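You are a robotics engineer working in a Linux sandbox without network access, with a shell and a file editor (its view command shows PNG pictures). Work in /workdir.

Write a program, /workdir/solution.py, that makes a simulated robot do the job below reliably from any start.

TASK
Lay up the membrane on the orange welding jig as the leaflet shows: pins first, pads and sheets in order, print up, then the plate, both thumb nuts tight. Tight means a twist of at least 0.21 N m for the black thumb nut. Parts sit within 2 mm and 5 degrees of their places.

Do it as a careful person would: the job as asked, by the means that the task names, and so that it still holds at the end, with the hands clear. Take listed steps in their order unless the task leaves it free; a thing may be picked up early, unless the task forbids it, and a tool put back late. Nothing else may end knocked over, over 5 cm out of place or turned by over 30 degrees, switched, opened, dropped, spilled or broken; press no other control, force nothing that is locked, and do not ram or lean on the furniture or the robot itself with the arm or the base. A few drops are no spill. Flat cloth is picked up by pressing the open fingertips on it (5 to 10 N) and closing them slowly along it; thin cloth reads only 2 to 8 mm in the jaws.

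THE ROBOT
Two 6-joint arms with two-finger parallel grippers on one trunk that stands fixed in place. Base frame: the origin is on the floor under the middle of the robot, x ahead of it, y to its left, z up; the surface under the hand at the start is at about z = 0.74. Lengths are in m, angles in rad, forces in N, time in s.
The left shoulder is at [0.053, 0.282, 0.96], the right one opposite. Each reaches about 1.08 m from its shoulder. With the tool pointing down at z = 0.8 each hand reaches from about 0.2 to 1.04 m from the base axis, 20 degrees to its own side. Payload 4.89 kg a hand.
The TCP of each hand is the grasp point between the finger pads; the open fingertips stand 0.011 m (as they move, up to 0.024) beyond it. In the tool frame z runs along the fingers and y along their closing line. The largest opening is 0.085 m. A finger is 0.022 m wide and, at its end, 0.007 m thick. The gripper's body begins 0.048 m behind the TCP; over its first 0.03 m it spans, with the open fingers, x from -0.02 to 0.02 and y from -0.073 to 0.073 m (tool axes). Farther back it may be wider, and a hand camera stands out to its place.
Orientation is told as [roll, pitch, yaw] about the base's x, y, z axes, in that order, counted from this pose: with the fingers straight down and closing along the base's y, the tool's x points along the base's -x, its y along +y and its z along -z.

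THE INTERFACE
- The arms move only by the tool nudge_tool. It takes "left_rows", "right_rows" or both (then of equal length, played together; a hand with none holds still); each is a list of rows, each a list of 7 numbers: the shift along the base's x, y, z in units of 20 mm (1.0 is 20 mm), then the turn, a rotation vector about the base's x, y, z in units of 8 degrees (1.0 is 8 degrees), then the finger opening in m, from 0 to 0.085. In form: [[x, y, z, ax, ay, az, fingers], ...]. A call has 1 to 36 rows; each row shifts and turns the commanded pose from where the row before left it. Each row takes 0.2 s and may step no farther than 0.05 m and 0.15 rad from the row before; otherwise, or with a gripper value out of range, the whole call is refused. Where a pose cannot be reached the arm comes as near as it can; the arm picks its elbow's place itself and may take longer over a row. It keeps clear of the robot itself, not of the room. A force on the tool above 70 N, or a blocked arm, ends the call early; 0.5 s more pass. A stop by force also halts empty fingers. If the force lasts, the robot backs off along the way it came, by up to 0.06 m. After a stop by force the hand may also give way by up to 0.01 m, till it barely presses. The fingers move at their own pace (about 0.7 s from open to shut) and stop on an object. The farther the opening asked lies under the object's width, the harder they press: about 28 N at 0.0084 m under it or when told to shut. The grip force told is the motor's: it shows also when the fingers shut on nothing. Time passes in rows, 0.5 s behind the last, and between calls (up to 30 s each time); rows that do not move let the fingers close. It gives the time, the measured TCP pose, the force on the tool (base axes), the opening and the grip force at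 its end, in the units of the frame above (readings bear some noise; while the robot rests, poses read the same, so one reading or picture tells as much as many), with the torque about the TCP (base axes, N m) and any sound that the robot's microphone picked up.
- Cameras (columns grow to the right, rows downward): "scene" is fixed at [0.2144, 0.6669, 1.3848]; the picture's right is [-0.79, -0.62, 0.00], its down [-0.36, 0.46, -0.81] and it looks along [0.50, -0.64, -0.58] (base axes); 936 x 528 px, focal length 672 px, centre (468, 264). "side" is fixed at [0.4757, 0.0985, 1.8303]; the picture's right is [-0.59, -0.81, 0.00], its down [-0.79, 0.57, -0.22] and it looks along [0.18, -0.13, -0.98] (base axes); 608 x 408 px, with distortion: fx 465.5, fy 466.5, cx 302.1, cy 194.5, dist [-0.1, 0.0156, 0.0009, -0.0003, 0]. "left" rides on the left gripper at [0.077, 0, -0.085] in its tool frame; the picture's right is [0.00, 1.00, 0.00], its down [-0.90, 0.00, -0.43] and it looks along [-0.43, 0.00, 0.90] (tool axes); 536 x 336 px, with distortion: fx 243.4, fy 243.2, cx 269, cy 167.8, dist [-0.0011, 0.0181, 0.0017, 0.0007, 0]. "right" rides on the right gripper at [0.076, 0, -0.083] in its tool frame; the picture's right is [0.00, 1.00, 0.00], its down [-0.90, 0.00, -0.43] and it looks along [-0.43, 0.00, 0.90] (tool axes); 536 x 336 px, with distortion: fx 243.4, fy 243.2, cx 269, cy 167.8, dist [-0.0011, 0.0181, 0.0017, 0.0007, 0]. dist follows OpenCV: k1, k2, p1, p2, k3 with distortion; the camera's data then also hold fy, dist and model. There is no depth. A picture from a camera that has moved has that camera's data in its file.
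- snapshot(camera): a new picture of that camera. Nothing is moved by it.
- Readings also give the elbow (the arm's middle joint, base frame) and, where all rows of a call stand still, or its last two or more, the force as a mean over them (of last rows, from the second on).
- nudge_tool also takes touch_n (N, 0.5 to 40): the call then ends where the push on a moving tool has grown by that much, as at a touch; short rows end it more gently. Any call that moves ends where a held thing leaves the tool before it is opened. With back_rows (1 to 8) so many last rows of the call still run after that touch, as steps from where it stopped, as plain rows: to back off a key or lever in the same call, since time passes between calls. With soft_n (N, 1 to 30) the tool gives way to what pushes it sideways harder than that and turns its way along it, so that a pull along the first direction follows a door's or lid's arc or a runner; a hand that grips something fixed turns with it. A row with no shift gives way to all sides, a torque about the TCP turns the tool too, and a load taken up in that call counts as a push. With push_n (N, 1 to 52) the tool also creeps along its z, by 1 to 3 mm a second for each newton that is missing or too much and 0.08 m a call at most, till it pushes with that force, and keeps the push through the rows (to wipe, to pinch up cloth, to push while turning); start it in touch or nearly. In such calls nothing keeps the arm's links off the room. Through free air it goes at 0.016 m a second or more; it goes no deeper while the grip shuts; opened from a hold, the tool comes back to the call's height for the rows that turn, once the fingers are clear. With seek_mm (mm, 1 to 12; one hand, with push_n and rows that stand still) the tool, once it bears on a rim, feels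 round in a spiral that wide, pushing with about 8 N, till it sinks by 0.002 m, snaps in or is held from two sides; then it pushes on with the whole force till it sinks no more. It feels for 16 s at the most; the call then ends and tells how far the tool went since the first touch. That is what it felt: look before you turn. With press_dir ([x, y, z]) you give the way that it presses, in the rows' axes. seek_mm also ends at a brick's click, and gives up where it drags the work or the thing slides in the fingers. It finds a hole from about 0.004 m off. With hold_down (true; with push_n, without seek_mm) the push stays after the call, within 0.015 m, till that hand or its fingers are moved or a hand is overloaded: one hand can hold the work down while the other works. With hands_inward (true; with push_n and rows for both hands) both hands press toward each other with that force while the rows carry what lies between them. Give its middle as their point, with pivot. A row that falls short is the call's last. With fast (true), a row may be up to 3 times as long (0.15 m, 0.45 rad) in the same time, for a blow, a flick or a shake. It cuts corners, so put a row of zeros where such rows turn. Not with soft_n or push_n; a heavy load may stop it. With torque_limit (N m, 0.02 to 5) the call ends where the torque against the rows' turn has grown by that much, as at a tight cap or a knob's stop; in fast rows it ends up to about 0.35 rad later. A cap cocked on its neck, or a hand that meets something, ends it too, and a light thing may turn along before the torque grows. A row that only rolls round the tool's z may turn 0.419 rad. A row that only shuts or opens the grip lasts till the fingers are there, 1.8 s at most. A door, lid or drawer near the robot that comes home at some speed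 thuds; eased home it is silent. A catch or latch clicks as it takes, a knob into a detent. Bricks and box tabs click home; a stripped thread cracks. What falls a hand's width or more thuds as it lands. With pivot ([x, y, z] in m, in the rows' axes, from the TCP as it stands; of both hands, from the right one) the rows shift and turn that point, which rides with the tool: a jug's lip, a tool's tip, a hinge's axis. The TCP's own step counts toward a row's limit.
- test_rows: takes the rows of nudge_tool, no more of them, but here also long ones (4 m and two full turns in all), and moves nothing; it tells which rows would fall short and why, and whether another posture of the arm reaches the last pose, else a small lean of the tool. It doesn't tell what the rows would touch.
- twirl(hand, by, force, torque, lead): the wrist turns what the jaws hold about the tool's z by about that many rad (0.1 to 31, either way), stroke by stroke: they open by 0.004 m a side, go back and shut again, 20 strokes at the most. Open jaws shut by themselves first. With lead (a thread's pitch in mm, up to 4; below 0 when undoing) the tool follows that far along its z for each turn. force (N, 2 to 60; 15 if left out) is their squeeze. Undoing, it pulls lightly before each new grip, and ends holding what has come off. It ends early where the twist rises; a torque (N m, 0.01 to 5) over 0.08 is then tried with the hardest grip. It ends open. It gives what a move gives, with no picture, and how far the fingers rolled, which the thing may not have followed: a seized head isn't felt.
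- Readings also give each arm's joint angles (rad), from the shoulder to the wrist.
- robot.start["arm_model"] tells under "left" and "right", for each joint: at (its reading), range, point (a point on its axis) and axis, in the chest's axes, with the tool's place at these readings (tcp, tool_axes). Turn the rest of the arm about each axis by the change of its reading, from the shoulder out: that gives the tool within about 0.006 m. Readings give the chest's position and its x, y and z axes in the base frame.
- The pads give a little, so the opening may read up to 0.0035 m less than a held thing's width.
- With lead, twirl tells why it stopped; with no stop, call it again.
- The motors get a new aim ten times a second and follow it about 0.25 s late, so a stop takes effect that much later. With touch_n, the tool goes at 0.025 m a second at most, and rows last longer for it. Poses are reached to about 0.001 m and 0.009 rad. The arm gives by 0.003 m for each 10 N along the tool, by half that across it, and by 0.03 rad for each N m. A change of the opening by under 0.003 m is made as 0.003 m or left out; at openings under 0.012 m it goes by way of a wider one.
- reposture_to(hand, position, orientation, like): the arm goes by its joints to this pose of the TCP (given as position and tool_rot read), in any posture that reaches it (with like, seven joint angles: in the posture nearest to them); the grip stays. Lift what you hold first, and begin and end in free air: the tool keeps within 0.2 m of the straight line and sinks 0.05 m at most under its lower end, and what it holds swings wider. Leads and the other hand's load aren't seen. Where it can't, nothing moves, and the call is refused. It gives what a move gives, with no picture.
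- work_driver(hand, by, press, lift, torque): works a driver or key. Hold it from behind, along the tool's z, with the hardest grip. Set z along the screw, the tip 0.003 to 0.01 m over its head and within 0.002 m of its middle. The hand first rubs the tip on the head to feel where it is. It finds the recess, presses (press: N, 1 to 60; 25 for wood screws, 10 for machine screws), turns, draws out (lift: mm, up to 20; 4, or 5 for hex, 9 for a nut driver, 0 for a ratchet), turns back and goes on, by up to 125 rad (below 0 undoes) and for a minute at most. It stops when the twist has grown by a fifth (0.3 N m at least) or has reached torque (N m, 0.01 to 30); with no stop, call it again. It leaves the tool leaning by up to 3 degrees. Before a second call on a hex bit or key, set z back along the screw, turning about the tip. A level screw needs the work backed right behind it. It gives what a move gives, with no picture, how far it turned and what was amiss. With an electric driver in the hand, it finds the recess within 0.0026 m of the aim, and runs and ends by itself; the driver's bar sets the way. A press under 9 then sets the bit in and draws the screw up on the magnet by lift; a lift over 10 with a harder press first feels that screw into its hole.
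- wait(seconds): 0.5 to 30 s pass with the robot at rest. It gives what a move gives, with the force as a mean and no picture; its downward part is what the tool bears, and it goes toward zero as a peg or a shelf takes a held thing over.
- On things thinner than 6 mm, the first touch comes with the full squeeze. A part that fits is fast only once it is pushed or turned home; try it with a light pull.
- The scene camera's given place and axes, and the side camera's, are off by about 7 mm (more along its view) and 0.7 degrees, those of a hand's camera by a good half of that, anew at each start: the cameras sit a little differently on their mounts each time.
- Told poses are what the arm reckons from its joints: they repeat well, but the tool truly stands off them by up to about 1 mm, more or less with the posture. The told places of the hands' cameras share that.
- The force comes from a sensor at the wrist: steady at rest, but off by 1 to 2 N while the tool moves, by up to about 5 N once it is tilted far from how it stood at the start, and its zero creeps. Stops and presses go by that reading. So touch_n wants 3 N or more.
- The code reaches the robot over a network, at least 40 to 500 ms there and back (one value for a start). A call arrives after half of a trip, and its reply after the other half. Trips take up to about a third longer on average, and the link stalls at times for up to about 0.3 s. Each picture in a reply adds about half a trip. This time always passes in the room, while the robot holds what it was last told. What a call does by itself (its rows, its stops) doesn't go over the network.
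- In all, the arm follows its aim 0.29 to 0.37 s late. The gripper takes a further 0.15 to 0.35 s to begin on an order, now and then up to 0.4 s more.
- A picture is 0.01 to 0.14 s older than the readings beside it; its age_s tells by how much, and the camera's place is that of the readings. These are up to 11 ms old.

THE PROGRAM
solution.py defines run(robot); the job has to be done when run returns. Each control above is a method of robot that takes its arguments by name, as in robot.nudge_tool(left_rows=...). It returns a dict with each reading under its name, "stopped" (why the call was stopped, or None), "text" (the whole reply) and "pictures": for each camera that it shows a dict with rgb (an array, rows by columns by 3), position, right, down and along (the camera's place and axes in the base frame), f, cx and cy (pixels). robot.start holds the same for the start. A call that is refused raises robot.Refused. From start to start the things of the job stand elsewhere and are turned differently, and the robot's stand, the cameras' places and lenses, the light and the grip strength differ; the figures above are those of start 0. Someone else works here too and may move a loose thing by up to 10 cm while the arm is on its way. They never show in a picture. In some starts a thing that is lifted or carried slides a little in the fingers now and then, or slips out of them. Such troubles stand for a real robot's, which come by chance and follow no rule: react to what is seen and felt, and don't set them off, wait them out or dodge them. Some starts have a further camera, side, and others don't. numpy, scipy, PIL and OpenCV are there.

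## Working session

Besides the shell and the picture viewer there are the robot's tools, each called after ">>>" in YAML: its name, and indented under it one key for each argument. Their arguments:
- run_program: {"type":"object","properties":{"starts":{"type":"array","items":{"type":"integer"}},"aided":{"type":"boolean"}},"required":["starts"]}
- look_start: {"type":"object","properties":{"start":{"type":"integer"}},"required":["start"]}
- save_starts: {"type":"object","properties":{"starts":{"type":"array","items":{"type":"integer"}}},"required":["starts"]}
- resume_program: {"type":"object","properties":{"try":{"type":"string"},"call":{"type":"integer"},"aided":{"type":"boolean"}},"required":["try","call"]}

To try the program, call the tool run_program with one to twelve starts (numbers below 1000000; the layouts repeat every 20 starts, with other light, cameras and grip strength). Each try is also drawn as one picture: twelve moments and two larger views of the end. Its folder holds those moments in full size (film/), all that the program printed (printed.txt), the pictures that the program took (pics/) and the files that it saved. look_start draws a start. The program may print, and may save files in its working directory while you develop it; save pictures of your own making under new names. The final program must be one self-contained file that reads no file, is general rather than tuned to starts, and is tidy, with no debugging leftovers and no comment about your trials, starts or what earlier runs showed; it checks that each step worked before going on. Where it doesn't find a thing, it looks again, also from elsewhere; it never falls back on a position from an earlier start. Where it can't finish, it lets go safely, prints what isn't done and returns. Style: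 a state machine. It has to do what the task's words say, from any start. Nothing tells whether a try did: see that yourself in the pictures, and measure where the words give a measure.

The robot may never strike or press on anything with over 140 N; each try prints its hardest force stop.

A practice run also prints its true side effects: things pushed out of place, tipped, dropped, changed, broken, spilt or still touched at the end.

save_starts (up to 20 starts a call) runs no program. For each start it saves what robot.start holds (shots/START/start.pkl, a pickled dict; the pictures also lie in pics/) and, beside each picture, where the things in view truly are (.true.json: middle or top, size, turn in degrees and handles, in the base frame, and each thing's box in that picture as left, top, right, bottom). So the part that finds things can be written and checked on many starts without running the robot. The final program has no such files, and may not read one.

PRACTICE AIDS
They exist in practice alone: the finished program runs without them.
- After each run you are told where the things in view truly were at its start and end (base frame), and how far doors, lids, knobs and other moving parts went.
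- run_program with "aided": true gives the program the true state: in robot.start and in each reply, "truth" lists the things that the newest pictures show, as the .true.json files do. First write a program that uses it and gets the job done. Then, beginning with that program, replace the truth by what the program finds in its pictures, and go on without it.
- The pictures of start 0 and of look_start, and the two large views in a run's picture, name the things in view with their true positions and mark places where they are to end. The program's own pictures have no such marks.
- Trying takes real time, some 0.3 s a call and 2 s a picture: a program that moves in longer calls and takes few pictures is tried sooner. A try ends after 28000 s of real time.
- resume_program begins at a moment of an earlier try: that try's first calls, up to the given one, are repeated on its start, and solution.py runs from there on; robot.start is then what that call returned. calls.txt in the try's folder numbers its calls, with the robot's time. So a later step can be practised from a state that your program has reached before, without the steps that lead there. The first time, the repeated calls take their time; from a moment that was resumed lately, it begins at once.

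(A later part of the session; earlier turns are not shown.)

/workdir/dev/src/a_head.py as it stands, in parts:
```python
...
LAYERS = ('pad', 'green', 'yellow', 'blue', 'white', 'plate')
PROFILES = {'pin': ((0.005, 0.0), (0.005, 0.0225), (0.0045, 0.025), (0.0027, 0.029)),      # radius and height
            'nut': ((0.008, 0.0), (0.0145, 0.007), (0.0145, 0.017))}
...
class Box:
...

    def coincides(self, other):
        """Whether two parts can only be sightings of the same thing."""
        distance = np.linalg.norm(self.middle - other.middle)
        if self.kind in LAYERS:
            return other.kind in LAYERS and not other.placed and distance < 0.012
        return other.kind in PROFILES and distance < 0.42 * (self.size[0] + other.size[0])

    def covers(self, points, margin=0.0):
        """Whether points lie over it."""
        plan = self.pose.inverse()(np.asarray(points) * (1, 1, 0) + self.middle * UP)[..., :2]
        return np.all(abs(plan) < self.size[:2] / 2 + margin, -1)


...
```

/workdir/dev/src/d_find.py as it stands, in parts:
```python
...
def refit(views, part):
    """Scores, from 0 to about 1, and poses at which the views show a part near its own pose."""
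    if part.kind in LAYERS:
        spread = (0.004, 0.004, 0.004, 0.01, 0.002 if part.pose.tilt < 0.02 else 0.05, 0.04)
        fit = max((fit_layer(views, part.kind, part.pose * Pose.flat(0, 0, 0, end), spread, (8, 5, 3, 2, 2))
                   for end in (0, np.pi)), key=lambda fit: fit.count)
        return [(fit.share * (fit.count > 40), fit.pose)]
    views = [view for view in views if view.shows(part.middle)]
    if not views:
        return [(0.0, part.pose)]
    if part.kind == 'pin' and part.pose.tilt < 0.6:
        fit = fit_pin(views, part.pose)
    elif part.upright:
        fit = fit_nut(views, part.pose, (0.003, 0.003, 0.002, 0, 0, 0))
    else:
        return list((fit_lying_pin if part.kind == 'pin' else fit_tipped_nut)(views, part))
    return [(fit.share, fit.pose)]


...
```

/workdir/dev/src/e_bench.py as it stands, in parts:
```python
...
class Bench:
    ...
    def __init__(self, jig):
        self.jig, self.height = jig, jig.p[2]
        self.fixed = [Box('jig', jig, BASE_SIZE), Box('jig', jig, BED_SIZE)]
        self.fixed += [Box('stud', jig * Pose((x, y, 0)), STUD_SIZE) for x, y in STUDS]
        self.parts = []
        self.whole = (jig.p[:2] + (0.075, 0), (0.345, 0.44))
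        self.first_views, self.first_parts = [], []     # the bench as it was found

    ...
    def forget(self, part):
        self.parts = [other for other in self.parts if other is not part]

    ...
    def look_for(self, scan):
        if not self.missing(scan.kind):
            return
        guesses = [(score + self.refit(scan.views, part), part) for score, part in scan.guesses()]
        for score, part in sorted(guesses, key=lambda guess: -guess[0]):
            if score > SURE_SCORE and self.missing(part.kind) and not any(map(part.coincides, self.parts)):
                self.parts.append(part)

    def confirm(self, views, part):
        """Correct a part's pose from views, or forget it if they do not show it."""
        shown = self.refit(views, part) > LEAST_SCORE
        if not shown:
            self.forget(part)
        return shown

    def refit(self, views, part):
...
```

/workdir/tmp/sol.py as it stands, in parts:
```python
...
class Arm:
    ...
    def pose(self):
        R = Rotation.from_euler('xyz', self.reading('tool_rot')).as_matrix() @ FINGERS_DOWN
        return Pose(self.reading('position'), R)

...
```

```bash
cd /workdir && cat dev/src/h_job.py dev/debug.py
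```

```text
# ---------------------------------------------------------------- the job

# Where a hand looks from, for the left hand: its place relative to the jig and its yaw or pitch.
CALIBRATION_LOOKS = (((0, 0, 0.135), 0.0), ((0, -0.07, 0.125), np.pi / 2), ((0, 0, 0.16), -0.8),
                     ((0, 0.07, 0.125), -np.pi / 2), ((0, 0.10, 0.095), -np.pi / 2))
SURVEY_LOOKS = (((-0.15, 0.09, 0.20), 0.0), ((0.0, 0.09, 0.20), 0.0), ((0.14, 0.09, 0.19), 0.0),
                ((0.22, 0.30, 0.20), -0.3), ((0.14, 0.30, 0.19), 0.0), ((0.0, 0.30, 0.20), 0.0),
                ((-0.15, 0.30, 0.20), 0.0))
SURVEY_SHIFTS = ((0, 0, 0), (0.03, -0.07, -0.02), (-0.06, 0.05, -0.02))
THREAD_PITCH_MM, TIGHT_TORQUE = 1.25, 0.30
MOST_TRIES = 16             # in one step of the leaflet


class Job:
    """The state machine. Each state is a method that returns the next state, or None at the end."""

    def __init__(self, robot):
        self.link = Link(robot)
        self.arms = [Arm(self.link, 'left'), Arm(self.link, 'right')]
        self.bench = self.planner = self.plan = None
        self.step = 0               # how many steps of the leaflet are done
        self.tries = 0
        self.surveys = 0
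        self.holding = False

    def run(self):
        state = self.find_jig
        while state:
            try:
                state = state()
            except Trouble as trouble:
                print(f'{state.__name__}: {trouble}')
                self.tries += 1
                state = {self.give_up: self.finish, self.finish: None}.get(state, self.recover)
        if self.step < len(LEAFLET):
            print('Not done:', ', '.join(LEAFLET[self.step:]))

    # ------------------------------------------------------------ getting about

    def load(self, arm):
        """What the arm holds, as a Box in its tool's frame."""
        if self.holding and arm is self.plan.arm:
            return Box(self.plan.part.kind, self.plan.grip.inverse())
        return None

    def travel(self, arm, goal, opening=None):
        """Rise over the things on the bench, go round the leaflet if need be, and end at goal."""
        ends = [self.planner.aloft(pose, self.load(arm)) for pose in (arm.aim, goal)]
        tall = self.bench.of_kind('leaflet') + self.bench.of_kind('wall')

        def room(pose):
            return gaps(hand_solids(pose, WIDE_OPEN), pose.R, tall).min() if tall else 1.0

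        wanted = min(0.02, *(room(pose) - 0.002 for pose in ends))
        for back in (0.0, 0.08, 0.16, 0.24):
            way = [ends[0], *(pose.shifted((-back, 0, 0)) for pose in ends), ends[1]]
            if all(room(pose) > wanted for pose in arm.path(way, 0.02)):
                break
        else:
            raise Trouble('there is no way past the leaflet')
        if opening is not None and ends[0].p[2] > arm.aim.p[2] + 0.002:
            arm.go(ends[0])
        arm.go(*way, goal, opening=opening, step=0.025 if self.holding else 0.045)

    def park(self, arm):
        goal = Pose((0.46, 0.44 * arm.side + self.bench.jig.p[1] / 2, self.bench.height + 0.24), tool_axes(0))
        if np.linalg.norm(arm.pose.p - goal.p) > 0.02:
            self.travel(arm, goal)

    def use(self, arm):
        """Make room for this arm."""
        for other in self.arms:
            if other is not arm:
                self.park(other)

    def look_from(self, arm, pose, at=None):
        self.travel(arm, arm.leaning_out(pose, pose.p if at is None else at), WIDE_OPEN)
        return arm.look()

    # ------------------------------------------------------------ states: getting to know the bench

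    def find_jig(self):
        views = []
        for x, y, z, pitch in ((0.56, 0.22, 0.28, 0.0), (0.60, 0.18, 0.34, -0.3), (0.50, 0.30, 0.34, -0.15)):
            for arm in self.arms:
                arm.go(Pose((x, y * arm.side, BENCH + z), tool_axes(0, (0, pitch))), opening=WIDE_OPEN)
                views.append(arm.look())
            jig = find_jig(views, ((0.65, 0), (0.4, 0.5)), BENCH)
            if jig:
                self.bench = Bench(jig)
                self.planner = Planner(self.bench, self.arms)
                return self.calibrate
        raise Trouble('the jig is not in sight')

    def calibrate(self):
        """Each arm feels the height of the jig's bed, and fits the jig and its camera's mounting."""
        rough = self.bench.jig
        for arm in self.arms:
            self.use(arm)
            arm.mounting = np.zeros(6)
            views = [self.look_from(arm, Pose(rough.p + np.multiply(place, (1, arm.side, 1)), tool_axes(yaw * arm.side)))
                     for place, yaw in CALIBRATION_LOOKS]
            touch = Pose(rough((0, 0, BED_SIZE[2] + fingertip(0.015))), tool_axes(-np.pi / 2 * arm.side))
            self.travel(arm, touch.shifted(0.045 * UP), 0.015)
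            arm.go(touch.shifted(0.015 * UP))
            higher = arm.lower(touch.p[2] - 0.015, 3.5) - 0.015
            fit = fit_jig(views, rough.shifted(higher * UP))
            if abs(higher) > 0.013 or fit.share < 0.7:
                raise Trouble(f'the {arm.name} arm cannot make out the jig')
            arm.jig, arm.mounting = fit.pose, fit.mounting
        left, right = (arm.jig for arm in self.arms)
        self.bench = Bench(Pose((left.p + right.p) / 2, left.R))
        self.planner = Planner(self.bench, self.arms)
        return self.survey

    def survey(self):
        """Both hands look over the whole bench, each time from other places."""
        origin = self.bench.jig.p
        shift = SURVEY_SHIFTS[self.surveys % len(SURVEY_SHIFTS)]
        self.surveys += 1
        views = []
        for arm in sorted(self.arms, key=lambda arm: abs(arm.pose.p[1] - origin[1])):
            self.use(arm)
            views += [self.look_from(arm, Pose(origin + np.add(place, shift) * (1, arm.side, 1), tool_axes(0, (0, pitch))))
                      for place, pitch in SURVEY_LOOKS]
        self.bench.survey(views)
        return self.choose

    # ------------------------------------------------------------ states: one step of the leaflet

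    def choose(self):
        """Take the handiest of the parts that the next step calls for."""
        if self.step == len(LEAFLET):
            return self.finish
        self.tries += 1
        if self.tries > MOST_TRIES:
            return self.give_up
        kind = LEAFLET[self.step]
        parts = self.bench.of_kind(kind)
        plans = [plan for plan in map(self.planner.plan, parts) if plan]
        if not plans:
            self.plan = None
            raise Trouble(f'no {kind} is within reach' if parts else f'no {kind} is in sight')
        self.plan = min(plans, key=lambda plan: plan.cost)
        return self.inspect

    def inspect(self):
        """Look at the part and its neighbours from close by, and plan the grip on what is seen."""
        arm, part = self.plan.arm, self.plan.part
        self.use(arm)
        tool = self.plan.start * self.plan.grip
        over = tool.shifted(-0.075 * tool.R[:, 2])
        views = []
        for shift in ((-0.05, 0.03), (-0.01, -0.04), (0, 0)):
            pose = arm.leaning_out(over.nudged((*shift, 0, 0, 0, 0)), part.middle)
            pose = self.planner.aloft(pose)
            if not any(shift) or self.planner.cost(arm, pose, WIDE_OPEN, self.bench.boxes()) < np.inf:
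                views.append(self.look_from(arm, pose, part.middle))
        area = (part.middle[:2], (0.13, 0.13))
        if part.kind in LAYERS:
            self.bench.refresh(views, (area[0], (0.25, 0.25)), part.kind)
        for kind in ('nut', 'pin'):
            if kind in LEAFLET[self.step:]:
                self.bench.refresh(views, area, kind)
        for seen in self.bench.of_kind(part.kind):
            if seen is not part and np.linalg.norm(seen.middle - part.middle) < 0.012:
                self.plan = self.planner.plan(seen, [arm])
                return self.pick if self.plan else self.choose
        if part in self.bench.parts:
            self.bench.parts.remove(part)
        print(f'The {part.kind} is not where it seemed to be')
        return self.choose

    def pick(self):
        plan = self.plan
        arm, part, hold = plan.arm, plan.part, hold_of(plan.part)
        tool = plan.start * plan.grip
        above = tool.shifted((part.corners()[:, 2].max() + 0.006 - hand_solids(tool, part.size[0])[..., 2].min()) * UP)
        self.travel(arm, self.planner.aloft(above), plan.opening)
        arm.go(above)
        arm.settle(above)
        if arm.lower(tool.p[2], 5.0) > 0.0015:
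            raise Trouble(f'the fingers met something on their way to the {part.kind}')
        arm.jaws(hold.squeeze)
        self.holding = True
        self.check_hold()
        arm.go(self.planner.aloft(arm.aim, self.load(arm)), step=0.012)
        self.check_hold()
        if not plan.final:
            return self.set_down
        return {'pin': self.insert_pin, 'nut': self.start_nut}.get(part.kind, self.lay_layer)

    def grips_part(self):
        arm, part = self.plan.arm, self.plan.part
        return abs(arm.width - part.size[0]) < 0.002

    def check_hold(self):
        if not self.grips_part():
            raise Trouble(f'the {self.plan.part.kind} is not in the jaws')

    def let_go(self, pose):
        """Open the jaws and rise; the part is then reckoned to be at this pose."""
        arm, part = self.plan.arm, self.plan.part
        arm.jaws(hold_of(part).openings[-1])
        self.holding = False
        part.pose = pose
        arm.go(self.planner.aloft(arm.aim), step=0.015)

    def set_down(self):
        """Put the part on the bench, where it can be taken with the fingers straight down."""
        plan = self.plan
        tool = plan.goal * plan.grip
        self.travel(plan.arm, self.planner.aloft(tool, self.load(plan.arm)))
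        plan.arm.go(tool.shifted(0.015 * UP))
        plan.arm.lower(tool.p[2] - 0.002, 3.5)
        self.let_go(plan.goal)
        return self.choose

    def align(self, height):
        """Hold the part over its place with its underside at this height, going by what the camera sees."""
        plan = self.plan
        arm = plan.arm
        goal = plan.goal.shifted((arm.jig.p[2] + height - plan.goal.p[2]) * UP)
        self.travel(arm, self.planner.aloft(goal * plan.grip, self.load(arm)))
        for _ in range(4):
            self.check_hold()
            plan.grip = self.grip_in_view()
            miss = goal.inverse() * arm.pose * plan.grip.inverse()
            if np.hypot(*miss.p[:2]) + abs(miss.yaw) * plan.part.size[1] / 2 < 0.0008 and miss.near(Pose(), 0.002, 0.025):
                return
            arm.go(goal * plan.grip)
            arm.settle(goal * plan.grip)

    def grip_in_view(self):
        """The tool's pose in the frame of the part that it holds."""
        plan = self.plan
        kind = plan.part.kind
        view = plan.arm.look(0.075)
        if kind == 'pin':
            self.seen = Fit(view.tool * plan.grip.inverse(), None, 0, 0)
            return plan.grip
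        if kind == 'nut':
            fit = fit_nut([view], view.tool * plan.grip.inverse(), (0.0005, 0.002, 0.0003, 0, 0, 0))
        else:
            fit = fit_held_layer(view, kind, plan.grip)
        self.seen = fit
        return fit.pose.inverse() * view.tool if fit.share > 0.45 else plan.grip

    def lower_part(self, height, touch):
        """Lower the part's underside to a height on the jig; returns how far above that it stopped."""
        arm = self.plan.arm
        underside = (arm.pose * self.plan.grip.inverse()).p[2]
        return arm.lower(arm.pose.p[2] + arm.jig.p[2] + height - underside, touch)

    def feel_in(self):
        """Feel round for the hole; returns how far the part sank."""
        arm = self.plan.arm
        before = arm.pose.p[2]
        arm.move(rest=3, push_n=10, seek_mm=4)
        return before - arm.pose.p[2]

    def insert_pin(self):
        self.align(BED_SIZE[2] + 0.004)
        short = self.lower_part(PIN_SEAT - 0.002, 6.0) - 0.002
        if short > 0.004:
            short -= self.feel_in()
        if short > 0.004:
            raise Trouble('the pin does not go into its bushing')
        self.let_go(self.plan.goal)
        return self.check_pin

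    def check_pin(self):
        arm, goal = self.plan.arm, self.plan.goal
        over = Pose(goal.p + 0.09 * UP, arm.pose.R)
        views = [self.look_from(arm, over.nudged((x, 0, 0, 0, 0, 0)), goal.p) for x in (0, -0.05)]
        fit = self.seen = fit_pin(views, goal, (0.0005, 0.0005, 0.003, 0, 0, 0))
        if fit.share < 0.4 or np.linalg.norm(fit.pose.p - goal.p) > 0.003:
            raise Trouble('the pin is not seen in its bushing')
        return self.next_step

    def lay_layer(self):
        """Lower the layer over the studs until the fingertips are just above the stack, and let it drop."""
        plan = self.plan
        arm, seat = plan.arm, plan.goal.p[2] - plan.arm.jig.p[2]
        for _ in range(4):
            self.align(STUD_SIZE[2] + 0.005)
            tips = plan.grip((0, 0, fingertip(plan.part.size[0])))[2]
            self.lower_part(seat + max(0.0015 - tips, -0.001), 6.0)
            self.check_hold()
            plan.grip = self.grip_in_view()
            seen = arm.jig.inverse() * arm.pose * plan.grip.inverse()
            if seen([(*stud, 0) for stud in STUDS])[:, 2].max() < STUD_SIZE[2] - 0.006:
                self.let_go(plan.goal)
                return self.check_layer
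        raise Trouble(f'the {plan.part.kind} does not go over the studs')

    def check_layer(self):
        """See that the layer is uppermost, and feel that it lies flat; press it down where it does not."""
        arm, part, goal = self.plan.arm, self.plan.part, self.plan.goal
        axes = tool_axes(split_axes(arm.aim.R)[0])
        top = goal.shifted(part.size[2] * UP)
        if part.kind != 'pad':
            view = self.look_from(arm, Pose(goal.p + 0.09 * UP, axes).nudged((0.035, 0, 0, 0, 0, 0)), goal.p)
            if not shows_on_top(view, part.kind, LEAFLET[self.step - 1], top):
                raise Trouble(f'the {part.kind} is not seen on the stack')
        for y in (0, -0.055, 0.055, 0, 0.055, -0.055, 0):
            touch = Pose(top((0, y, fingertip(0.015))), axes)
            self.travel(arm, touch.shifted(0.04 * UP), 0.015)
            higher = arm.lower(touch.p[2] - 0.004, 8.0 if y else 4.0) - 0.004
            if abs(higher) < 0.0013 and not y:
                arm.go(self.planner.aloft(arm.aim))
                return self.next_step
            if not -0.002 < higher < 0.012:
                break
        raise Trouble(f'the {part.kind} does not lie flat on the stack')

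    def start_nut(self):
        self.align(STUD_SIZE[2] + 0.004)
        short = self.lower_part(STUD_SIZE[2] - 0.009, 4.0)
        if short > 0.007:
            short -= self.feel_in()
        if short > 0.007:
            raise Trouble('the nut does not go onto its stud')
        return self.tighten

    def tighten(self):
        arm = self.plan.arm
        self.holding = False
        for _ in range(6):
            reply = arm.call('twirl', hand=arm.name, by=31, lead=THREAD_PITCH_MM, torque=TIGHT_TORQUE)
            if 'rose to the torque' in reply['text']:
                break
        else:
            raise Trouble('the nut does not get tight')
        self.let_go(self.plan.goal)
        return self.check_nut

    def check_nut(self):
        arm, goal = self.plan.arm, self.plan.goal
        over = Pose(goal.p + 0.08 * UP, (goal * self.plan.grip).R)
        views = [self.look_from(arm, over.nudged((x, 0, 0, 0, 0, 0)), goal.p) for x in (0, -0.05)]
        fit = self.seen = fit_nut(views, goal, (0.0005, 0.0005, 0.003, 0, 0, 0))
        if fit.share < 0.4 or np.linalg.norm(fit.pose.p - goal.p) > 0.002:
            raise Trouble('the nut is not seen down on the plate')
        return self.next_step

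    def next_step(self):
        self.plan.part.placed = True
        print(f'Step {self.step + 1} is done: {self.plan.part.kind}')
        self.step += 1
        self.tries = 0
        return self.choose

    # ------------------------------------------------------------ states: trouble and the end

    def recover(self):
        """Free the hand, and find out anew where things are."""
        if self.tries > MOST_TRIES:
            return self.give_up
        if not all(arm.jig for arm in self.arms):
            return self.calibrate if self.bench else self.find_jig
        plan, holding = self.plan, self.holding
        if holding and self.grips_part():
            plan.goal = plan.start
            return self.set_down
        if holding:
            self.let_go(plan.part.pose)
        return self.survey

    def give_up(self):
        if self.holding:
            self.set_down()
        return self.finish

    def finish(self):
        if self.bench:
            for arm in self.arms:
                self.park(arm)
        return None


def run(robot):
    Job(robot).run()


# ======== dev only
import pickle, time as _time
_LOG=open('log.txt','w'); _SH=[]; _ST={'state':'','truth':[]}
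np.set_printoptions(precision=4,suppress=True,linewidth=200)
def _log(*a): print(*a,file=_LOG); _LOG.flush()
_call=Link.call
def _dcall(self,control,**k):
    r=_call(self,control,**k)
    if r.get('truth'): _ST['truth']=r['truth']
    if control!='snapshot':
        h='left' if 'left_rows' in k or k.get('hand')=='left' else 'right'
        extra=[l for l in r['text'].split('\n') if not l.startswith(('left_','right_','chest','time_s','truth')) and 'joints allow' not in l]
        opts={a:b for a,b in k.items() if not a.endswith('rows')}
        if opts or extra or _VERBOSE: _log(f"   {r['time_s']:.0f} {h[0]} {control} n={len(k.get(h+'_rows',[]))} {opts} p={r[h+'_position']} rot={r[h+'_tool_rot']} F={r[h+'_wrist_force']} T={r[h+'_wrist_torque']} w={r[h+'_gripper_width']} {r[h+'_gripper_force']} {' | '.join(extra)[:330]}")
    else: _ST['pic']=r['pictures'][k['camera']]
    return r
Link.call=_dcall
_VERBOSE=True
_look=Arm.look
def _dlook(self,*a):
    v=_look(self,*a); p=dict(_ST['pic']); p['rgb']=cv2.imencode('.png',p['rgb'])[1]
    _SH.append(dict(pic=p,tag=_ST['state'],hand=self.name,tool=(v.tool.p,v.tool.R),w=v.opening,truth=self.link.reply.get('truth') or [],t=self.link.reply['time_s'],mount=self.mounting.copy(),step=_ST['job'].step))
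    _log(f"   look #{len(_SH)-1}")
    return v
Arm.look=_dlook
def _near(kind,p):
    T=[t for t in _ST['truth'] if kind in t['name'] and (kind=='pin')==('register' in t['name'])]
    if not T: return ''
    t=min(T,key=lambda t:np.linalg.norm(p-t['centre'])); return f"truth {t['centre']} yaw {t['yaw']} tilt {t['tilt']} err {((p-t['centre'])*1000).round(1)}"
def _desc(p):
    t=p.start*p.grip; g=p.goal*p.grip
    return f"{p.part.kind} {p.part.middle} {'lying '+str(p.part.pose.R[:,2].round(2)) if p.part.lying else ''} {p.arm.name} c{p.cost:.1f} o{p.opening} ang{np.degrees(split_axes(t.R)).round()} -> {'seat' if p.final else 'spot'} {p.goal.p} ang{np.degrees(split_axes(g.R)).round()} {_near(p.part.kind,p.part.middle)}"
def _wrap(name):
    f=getattr(Job,name)
    def g(self,*a):
        if name not in ('grip_in_view',): _ST['state']=name; _log(f"== {self.link.reply['time_s']:.0f} step {self.step} {name}")
        else: before=self.plan.grip
        _ST['job']=self; self.seen=None
        try: r=f(self,*a)
        except Trouble as e:
            _log('!! TROUBLE',e); raise
        finally:
            s=self.seen
            if s is not None and name.startswith('check'):
                d=self.plan.goal.inverse()*s.pose; _log(f"   seen share {s.share:.2f} n {s.count} d {(d.p*1000).round(1)} rot {np.degrees(turn_vector(d.R)).round(2)} {_near(self.plan.part.kind,Box(self.plan.part.kind,s.pose).middle)}")
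        if name=='grip_in_view':
            d=before*self.plan.arm.pose.inverse()*s.pose
            _log(f"   inhand share {s.share:.2f} n {s.count} d {(d.p*1000).round(1)} rot {np.degrees(turn_vector(d.R)).round(2)} {_near(self.plan.part.kind,Box(self.plan.part.kind,s.pose).middle)}")
        if name in('choose','inspect') and self.plan and self.step<12: _log('   plan',_desc(self.plan))
        if name=='calibrate': _log('   cal',[(a.jig.p,round(np.degrees(a.jig.yaw),2),(a.mounting*1000).round(1)) for a in self.arms])
        if name=='survey': _log('   parts',[(p.kind,*p.middle.round(3).tolist()) for p in self.bench.parts if not p.placed])
        return r
    g.__name__=name; setattr(Job,name,g)
for _n in _STATES: _wrap(_n)
_print=print
def print(*a,**k):
    if k or not str(a[0]).startswith('Step'): _print(*a,**k)
def run(robot):
    job=Job(robot)
    try: job.run()
    finally:
        pickle.dump(dict(shots=_SH,jigs={a.name:(a.jig.p,a.jig.R) for a in job.arms if a.jig}),open('data.pkl','wb'))
        _print('steps',job.step,'t',round(job.link.reply['time_s']),'cpu',round(_time.process_time()))
```

```bash
cd /workdir && cat dev/data.py tmp/u7.py tmp/drops.py tmp/lg tmp/py tmp/layouts.py; cat dev/x4.py
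```

```text
import sys,glob,pickle,importlib,numpy as np,cv2,subprocess
sys.path.insert(0,'/workdir/dev'); sys.path.insert(0,'/workdir/tmp')
subprocess.run('cat /workdir/dev/src/[a-h]_*.py > /workdir/tmp/sol.py',shell=True)
from sol import *
import sol
from mont import mont
np.set_printoptions(precision=4,suppress=True,linewidth=160)
def mkview(s,mount=None):
    p=dict(s['pic']); p['rgb']=cv2.imdecode(p['rgb'],1)
    v=View(p,Pose(*s['tool']),s['w'],np.zeros(6) if mount is None else mount); v.tag=s['tag']; v.hand=s['hand']; return v
def load(start):
    d=pickle.load(open(glob.glob(f'/workdir/runs/0*_start{start}/data.pkl')[0],'rb'))
    V=[mkview(s) for s in d['shots']]
    T={}
    for s in d['shots']:
        for t in s['truth']:
            if not any(k[0]==t['name'] and np.hypot(k[1]-t['centre'][0],k[2]-t['centre'][1])<0.004 for k in T): T[(t['name'],*t['centre'])]=t
    return d['J'],V,list(T.values())
STARTS=[20,21,22,23,24,25,26,27,28,29,30,31,32,34,36,50]
def show(v):
    im=np.clip(v.rgb,0,255).astype(np.uint8).copy()
    cs,_=cv2.findContours((v.clear<0.5).astype(np.uint8),cv2.RETR_LIST,cv2.CHAIN_APPROX_SIMPLE)
    cv2.drawContours(im,cs,-1,(255,0,255),1); return im
import os
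def jig_outline(eye):
    o=[sharp_edges(rectangle(0,0,0.012,0.11,0.29),eye,0.012),hole(rectangle(-0.040,0,0.012,0.0164,0.121))]
    o+=[hole(ring(x,y,0.0125,0.0037,10)) for x,y in SCREWS]
    return np.vstack(o)
def loadc(start):
    J,V,T=load(start); fn=f'/workdir/tmp/cal_{start}.pkl'
    if not os.path.exists(fn):
        C={}
        for h in ('left','right'):
            W=[v for v in V if v.hand==h and v.tag=='cal']; P=Pose(J)
            S=[(v,v.rgb[...,1]-v.rgb[...,0],jig_outline(P.inverse()(v.camera.p))) for v in W]
            f=fit_outline(S,P,(.01,.01,0,0,0,.05),(.004,)*3+(.01,)*3,reaches=(12,8,4,2,2))
            C[h]=(f.mounting,f.pose.p,f.pose.R)
        pickle.dump(C,open(fn,'wb'))
    C=pickle.load(open(fn,'rb'))
    for v in V: v.remount(C[v.hand][0]); v.jig=Pose(*C[v.hand][1:])
    return J,V,T
def ortho(v,pose,x,y,res):
    X,Y=np.meshgrid(np.arange(x[1],x[0],-res),np.arange(y[1],y[0],-res),indexing='ij')
    px=v.project(pose(np.stack([X,Y,0*X],-1)))
    return v.sample(v.rgb,px),v.sample(v.clear,px)

def loadrun(run):
    d=pickle.load(open(glob.glob(f'/workdir/runs/{run}*/data.pkl')[0],'rb'))
    V=[]
    for s in d['shots']:
        v=mkview(s,s['mount']); v.truth=s['truth']; v.t=s['t']; v.step=s['step']; v.jig=Pose(*d['jigs'][s['hand']]) if s['hand'] in d['jigs'] else None; V.append(v)
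    return V
def big(v,k=2,crop=None):
    im=np.clip(v.rgb,0,255).astype(np.uint8)
    im=cv2.resize(im,None,fx=k,fy=k,interpolation=cv2.INTER_CUBIC)
    return im
def draw(im,v,pts,k=2,c=(255,0,255)):
    for u in v.project(pts): cv2.circle(im,tuple(np.round(((u+0.5)*k-0.5)*16).astype(int)),12,c,-1,cv2.LINE_AA,4)
    return im
from data import *
import time
from drops import drops
def terr(T,part):
    kind=part.kind; L=[t for t in T if kind in t['name'] and (kind=='pin')==('register' in t['name'])]
    return round(min(np.linalg.norm(part.middle-t['centre']) for t in L)*1000,1) if L else None
LOG=[]
def look_for(self, scan):
    if not self.missing(scan.kind): return
    G=[(score,self.refit(scan.views, part), part) for score, part in scan.guesses()]
    for a,b_,part in sorted(G,key=lambda g:-g[0]-g[1]):
        co=any(map(part.coincides, self.parts)); ok=a+b_>SURE_SCORE and self.missing(part.kind) and not co
        if ok: self.parts.append(part)
        if not co: LOG.append((type(scan).__name__,bool(ok),round(float(a),2),round(float(b_),2),part))
Bench.look_for=look_for
def first(V):
    W=[v for v in V if v.tag=='survey'][:14]
    b=Bench(Pose((W[0].jig.p+W[-1].jig.p)/2,W[0].jig.R)); b.update(W,b.whole,'pin'); return b
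if __name__=='__main__':
  for s in STARTS:
    J,V,T=loadc(s); t=time.time(); LOG.clear(); b=first(V)
    print(s,f'{time.time()-t:.0f}s',len(b.fixed),'missing',[k for k in set(LEAFLET) if b.missing(k)],' '.join(f"{p.kind[:2]}{'L' if not p.upright else ''}:{a+c:.2f}/{terr(T,p)}" for _,ok,a,c,p in LOG if ok),'| rej',[(p.kind,round(a+c,2),terr(T,p)) for _,ok,a,c,p in LOG if not ok and a+c>.8])
from data import *
import re
def drops(starts=(81,87,88,91,92,93,94,97)):
    out=[]
    for s in starts:
        V=loadrun(f'016_start{s}'); L=[l for l in open(f'/workdir/runs/016_start{s}/log.txt') if l.startswith('DROP')]
        steps=sorted({v.step for v in V if v.step>=100})
        for st,l in zip(steps,L):
            W=[v for v in V if v.step==st]; m=re.match(r'DROP (\w+) k .* at \[(.*)\] -> \[(.*)\] yaw (\S+) tilt (\S+)',l)
            J=W[0].jig; at=J.p+np.array(m[2].split(),float); to=J.p+np.array(m[3].split(),float)
            out.append(dict(start=s,kind=m[1],at=at,to=to,yaw=float(m[4]),tilt=float(m[5]),search=[v for v in W if v.tag.startswith('search')],close=[v for v in W if v.tag.startswith('close')],jig=J,all=V))
    return out
def crop(v,p,r=40,k=2):
    u=np.round(v.project(p)).astype(int); im=np.clip(v.rgb,0,255).astype(np.uint8); im=cv2.copyMakeBorder(im,200,200,200,200,cv2.BORDER_CONSTANT)
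    u=np.clip(u,(-100,-100),(600,400))+200
    return cv2.resize(im[u[1]-r:u[1]+r,u[0]-r:u[0]+r],None,fx=k,fy=k,interpolation=cv2.INTER_CUBIC)
#!/bin/bash
# tmp/lg RUN PATTERN BEFORE AFTER [n-th]
f=$(ls -d /workdir/runs/$1*|head -1)/log.txt
n=$(grep -n -- "$2" $f | sed -n "${5:-1}p" | cut -d: -f1)
sed -n "$((n-$3>0?n-$3:1)),$((n+$4))p" $f | sed 's/nudge_tool //; s/, /,/g; s/the commanded pose is now the measured one//' | cut -c1-${W:-250}
#!/bin/bash
PYTHONPATH=$PYTHONPATH:/workdir/dev:/workdir/tmp exec python3 "$@"
import json,glob,numpy as np
def things(s):
    T={}
    for f in glob.glob(f'/workdir/shots/{s}/pics/*.true.json'):
        for t in json.load(open(f))['things']:
            c=t.get('centre') or t.get('middle'); T[(t['name'],*np.round(c,3))]=t
    return list(T.values())
if __name__=='__main__':
  for s in range(20):
    T=things(s)
    b=[t for t in T if 'blue' in t['name']]
    J=(round(b[0]['centre'][0]+.02,3),round(b[0]['centre'][1]-.295,3)) if b else None
    f=lambda n:[(round(t['centre'][0],2),round(t['centre'][1],2))+((('L',t['yaw']),) if t['tilt']>10 else ())+(('h',) if t['centre'][2]>.756 else ()) for t in T if n in t['name']]
    pl=[(t['centre'][0],t['centre'][1],t['yaw']) for t in T if 'plate' in t['name']]
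    print(s,'J',J,'plate',pl,'pins',f('register'),'nuts',f('nut'))

def run(robot):
    global _VERBOSE; _VERBOSE=False
    job=Job(robot); link=job.link; rng=np.random.default_rng(int(abs(robot.start['pictures']['scene']['rgb'].astype(int).sum()))%100000)
    try:
        s=job.find_jig
        while s.__name__!='choose': s=s()
        J=job.bench.jig
        def T(kind,p):
            L=[t for t in _ST['truth'] if kind in t['name'] and (kind=='pin')==('register' in t['name'])]
            return min(L,key=lambda t:np.linalg.norm(p-t['centre']))
        for n,kind in enumerate(('pin','pin','pin','nut','nut','green','yellow','pad')):
            try:
                job.step=LEAFLET.index(kind); job.tries=0; job.holding=False
                s=job.choose()
                if s.__name__!='inspect': continue
                s=s()
                if s.__name__!='pick': continue
                s=s(); plan=job.plan; a=plan.arm
                if not plan.final: job.set_down(); _log('set down',T(kind,plan.goal.p)); job.step=LEAFLET.index(kind); job.choose()()(); plan=job.plan; a=plan.arm
                goal=job.planner.aloft(plan.goal*plan.grip,job.load(a)); here=a.aim
                way=[here,goal]
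                if kind in LAYERS:
                    sg=np.sign(plan.start.p[1]-J.p[1]); way=[here,here.shifted((0,-sg*0.125,0)),goal.shifted((0,sg*0.10,0)),goal]
                path=a.path(way,0.025); k=rng.integers(len(path)//(3 if kind in LAYERS else 8),len(path)+(0 if kind in LAYERS else 3))
                a.move(*path[1:k+1],rest=0,step=0.03) if k>0 else None
                hold=a.opening; at=(a.pose*plan.grip.inverse()).p
                a.move(*path[k+1:k+2],opening=hold_of(plan.part).openings[0],rest=2); job.holding=False
                job.bench.parts.remove(plan.part)
                job.step=100+n; _ST['state']='search_'+kind
                for x,y in ((-.09,.05),(0,.05),(.09,.05),(.09,-.05),(0,-.05),(-.09,-.05)):
                    p=Pose((min(at[0]+x,J.p[0]+.17),at[1]+y,J.p[2]+0.115),tool_axes(0)); job.look_from(a,p)
                t=T(kind,at); _log('DROP',kind,'k',k,'of',len(path),'at',(at-J.p).round(3),'->',(t['centre']-J.p).round(3),'yaw',t['yaw'],'tilt',t['tilt'])
                c=np.array(t['centre']); _ST['state']='close_'+kind
                if c[2]>0.7 and kind not in LAYERS:
                    for dx,dy,yaw in ((.03,.03,0),(-.02,-.03,0),(0,0,np.pi/2*a.side)):
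                        p=job.planner.aloft(Pose((c[0]+dx,c[1]+dy,J.p[2]+0.085),tool_axes(yaw)))
                        if job.planner.cost(a,a.leaning_out(p,c),WIDE_OPEN,job.bench.boxes())<np.inf: job.look_from(a,p,c)
            except Trouble as e:
                _log('!!',kind,e)
                if job.holding: job.plan.arm.jaws(0.064); job.holding=False
        job.finish()
    finally:
        pickle.dump(dict(shots=_SH,jigs={a.name:(a.jig.p,a.jig.R) for a in job.arms if a.jig}),open('data.pkl','wb'))
```

```bash
cd /workdir && python3 - <<'P'
import re
p='dev/src/a_head.py'; s=open(p).read()
old=s[s.index("    def coincides(self, other):"):s.index("    def covers(self, points")]
new='''    def coincides(self, other):
        """Whether two parts can only be sightings of the same thing."""
        if self.kind in LAYERS:
            alike = self.kind == other.kind or {self.kind, other.kind} == {'white', 'plate'}
            return alike and not other.placed and other.covers(self.middle)
        distance = np.linalg.norm(self.middle - other.middle)
        return other.kind in PROFILES and distance < 0.42 * (self.size[0] + other.size[0])

'''
s=s.replace(old,new); open(p,'w').write(s)
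p='dev/src/d_find.py'; s=open(p).read()
s=s.replace("return [(fit.share * (fit.count > 40), fit.pose)]","return [(fit.share * (fit.count > 40 and abs(fit.pose.p[2] - part.pose.p[2]) < 0.008), fit.pose)]")
open(p,'w').write(s)
p='dev/src/e_bench.py'; s=open(p).read()
s=s.replace('''        self.parts = []
        self.whole''','''        self.parts = []
        self.doubts = []        # finds that a second look did not bear out
        self.whole''')
s=s.replace('''        for score, part in sorted(guesses, key=lambda guess: -guess[0]):
''','''        for score, part in sorted(guesses, key=lambda guess: 0.3 * sum(map(guess[1].coincides, self.doubts)) - guess[0]):
''')
s=s.replace('''        if not shown:
            self.forget(part)
''','''        if not shown:
            self.forget(part)
            self.doubts.append(part)
''')
open(p,'w').write(s)
P
time tmp/py tmp/u7.py
```

```text
20 14s 18 missing [] pa:1.76/1.3 pa:1.70/0.8 gr:1.64/1.0 ye:1.71/1.0 bl:1.57/1.2 wh:1.55/1.5 pl:1.83/2.0 nu:1.73/1.3 nu:1.66/0.8 pi:1.70/2.1 pi:1.68/2.1 pi:1.62/1.6 | rej [('pin', 1.02, np.float64(185.3)), ('pin', 0.92, np.float64(148.2))]
21 13s 18 missing [] pa:1.72/1.0 pa:1.69/1.5 gr:1.57/1.5 ye:1.67/1.4 bl:1.60/1.1 wh:1.54/1.5 pl:1.68/1.5 nu:1.94/1.2 nu:1.73/0.8 pi:1.65/2.1 pi:1.60/2.2 pi:1.36/1.1 | rej [('pin', 1.0, np.float64(36.0)), ('pin', 0.93, np.float64(37.3))]
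22 14s 18 missing [] pa:1.73/1.0 pa:1.73/1.6 gr:1.66/1.5 ye:1.69/0.9 bl:1.60/1.4 wh:1.48/1.8 pl:1.64/1.3 nu:1.99/1.5 nu:1.54/0.7 pi:1.61/1.7 pi:1.32/2.1 pi:1.26/0.4 | rej [('pin', 0.93, np.float64(133.2)), ('pin', 0.83, np.float64(157.3))]
23 15s 18 missing [] pa:1.75/1.8 pa:1.73/1.3 gr:1.61/2.3 ye:1.70/1.3 bl:1.66/1.3 wh:1.47/2.0 pl:1.84/1.8 nu:1.83/1.2 nu:1.82/1.4 pi:1.73/1.2 pi:1.70/1.0 pi:1.65/1.9 | rej [('pin', 0.96, np.float64(122.7)), ('pin', 0.89, np.float64(126.5))]
24 14s 18 missing [] pa:1.62/1.0 pa:1.60/1.8 gr:1.61/1.0 ye:1.50/2.0 bl:1.54/1.9 wh:1.37/1.1 pl:1.39/1.1 nu:1.84/1.0 nu:1.48/1.1 pi:1.72/2.0 pi:1.39/1.5 pi:1.30/1.5 | rej [('pin', 1.0, np.float64(148.5)), ('pin', 0.95, np.float64(145.1))]
25 15s 18 missing [] pa:1.64/1.2 pa:1.57/1.9 gr:1.45/1.4 ye:1.60/1.8 bl:1.44/1.9 wh:1.30/1.3 pl:1.46/0.7 nu:1.76/1.6 nu:1.41/1.3 pi:1.59/0.7 pi:1.50/0.5 pi:1.48/1.0 | rej [('pin', 0.87, np.float64(113.7)), ('pin', 0.82, np.float64(112.1))]
26 16s 18 missing [] pa:1.73/1.0 pa:1.72/0.9 gr:1.62/0.7 ye:1.70/1.4 bl:1.68/1.2 wh:1.49/0.9 pl:1.79/0.5 nu:1.91/0.4 nu:1.34/0.8 pi:1.73/0.9 pi:1.65/1.0 pi:1.59/0.4 | rej []
27 16s 18 missing [] pa:1.64/1.3 pa:1.63/1.5 gr:1.61/0.9 ye:1.63/1.4 bl:1.61/1.4 wh:1.35/1.3 pl:1.71/1.5 nu:1.79/1.4 nu:1.73/0.7 pi:1.69/1.2 pi:1.47/1.2 pi:1.23/1.0 | rej [('pin', 0.93, np.float64(152.6)), ('pin', 0.92, np.float64(164.0))]
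28 16s 18 missing [] pa:1.68/1.7 pa:1.68/1.2 gr:1.58/0.8 ye:1.67/1.3 bl:1.60/1.6 wh:1.45/1.2 pl:1.77/1.3 nu:1.77/1.2 nu:1.54/2.8 pi:1.59/1.9 piL:1.38/0.9 pi:1.19/2.9 | rej [('pin', 0.98, np.float64(137.4)), ('pin', 0.95, np.float64(125.5))]
29 14s 18 missing [] pa:1.70/1.6 pa:1.66/1.3 gr:1.65/1.6 ye:1.65/1.3 bl:1.61/1.1 wh:1.52/1.7 pl:1.75/1.8 nu:1.84/0.4 nu:1.54/0.9 pi:1.68/2.0 pi:1.48/2.3 pi:1.25/2.2 | rej [('pin', 0.93, np.float64(120.0))]
30 16s 18 missing [] pa:1.68/1.5 pa:1.65/1.3 gr:1.62/1.3 ye:1.71/1.2 bl:1.59/1.3 wh:1.51/1.5 pl:1.71/1.2 nu:1.70/0.7 nu:1.63/0.7 pi:1.68/1.5 pi:1.45/1.5 piL:1.38/1.1 | rej [('pin', 0.9, np.float64(77.6)), ('pin', 0.86, np.float64(13.1))]
31 16s 18 missing [] pa:1.74/2.2 pa:1.71/1.4 gr:1.63/1.7 ye:1.72/2.3 bl:1.70/2.0 wh:1.47/1.8 pl:1.83/0.9 nu:1.98/1.3 nu:1.80/1.5 pi:1.63/1.4 pi:1.48/1.0 pi:1.42/0.9 | rej [('pin', 0.9, np.float64(135.4)), ('pin', 0.82, np.float64(137.5))]
32 15s 18 missing [] pa:1.74/1.2 pa:1.69/1.5 gr:1.67/1.1 ye:1.69/1.3 bl:1.60/1.5 wh:1.48/1.5 pl:1.81/0.5 nu:1.90/0.3 nu:1.76/0.8 pi:1.79/1.1 pi:1.65/0.5 pi:1.30/1.0 | rej [('pin', 0.95, np.float64(164.1)), ('pin', 0.87, np.float64(161.5))]
34 16s 18 missing [] pa:1.72/1.4 pa:1.69/1.2 gr:1.63/1.1 ye:1.67/1.2 bl:1.62/1.2 wh:1.50/1.6 pl:1.70/2.3 nu:1.89/2.1 nu:1.79/1.6 pi:1.68/1.1 pi:1.68/1.6 pi:1.59/1.2 | rej [('pin', 0.89, np.float64(165.6))]
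36 15s 18 missing ['nut'] pa:1.77/1.4 pa:1.70/1.8 gr:1.56/1.7 ye:1.70/1.7 bl:1.63/1.8 wh:1.53/1.6 pl:1.83/1.6 nu:1.81/1.5 pi:1.59/1.9 pi:1.47/2.1 pi:1.31/1.9 | rej [('pin', 0.91, np.float64(157.0))]
50 15s 18 missing [] pa:1.70/2.1 pa:1.68/1.9 gr:1.53/1.8 ye:1.63/1.8 bl:1.62/2.2 wh:1.38/1.9 pl:1.59/1.6 nu:1.58/2.2 nu:1.51/2.5 pi:1.70/1.1 piL:1.37/1.8 pi:1.33/0.6 | rej []
real	4m3.255s
user	4m3.928s
sys	0m2.267s
```

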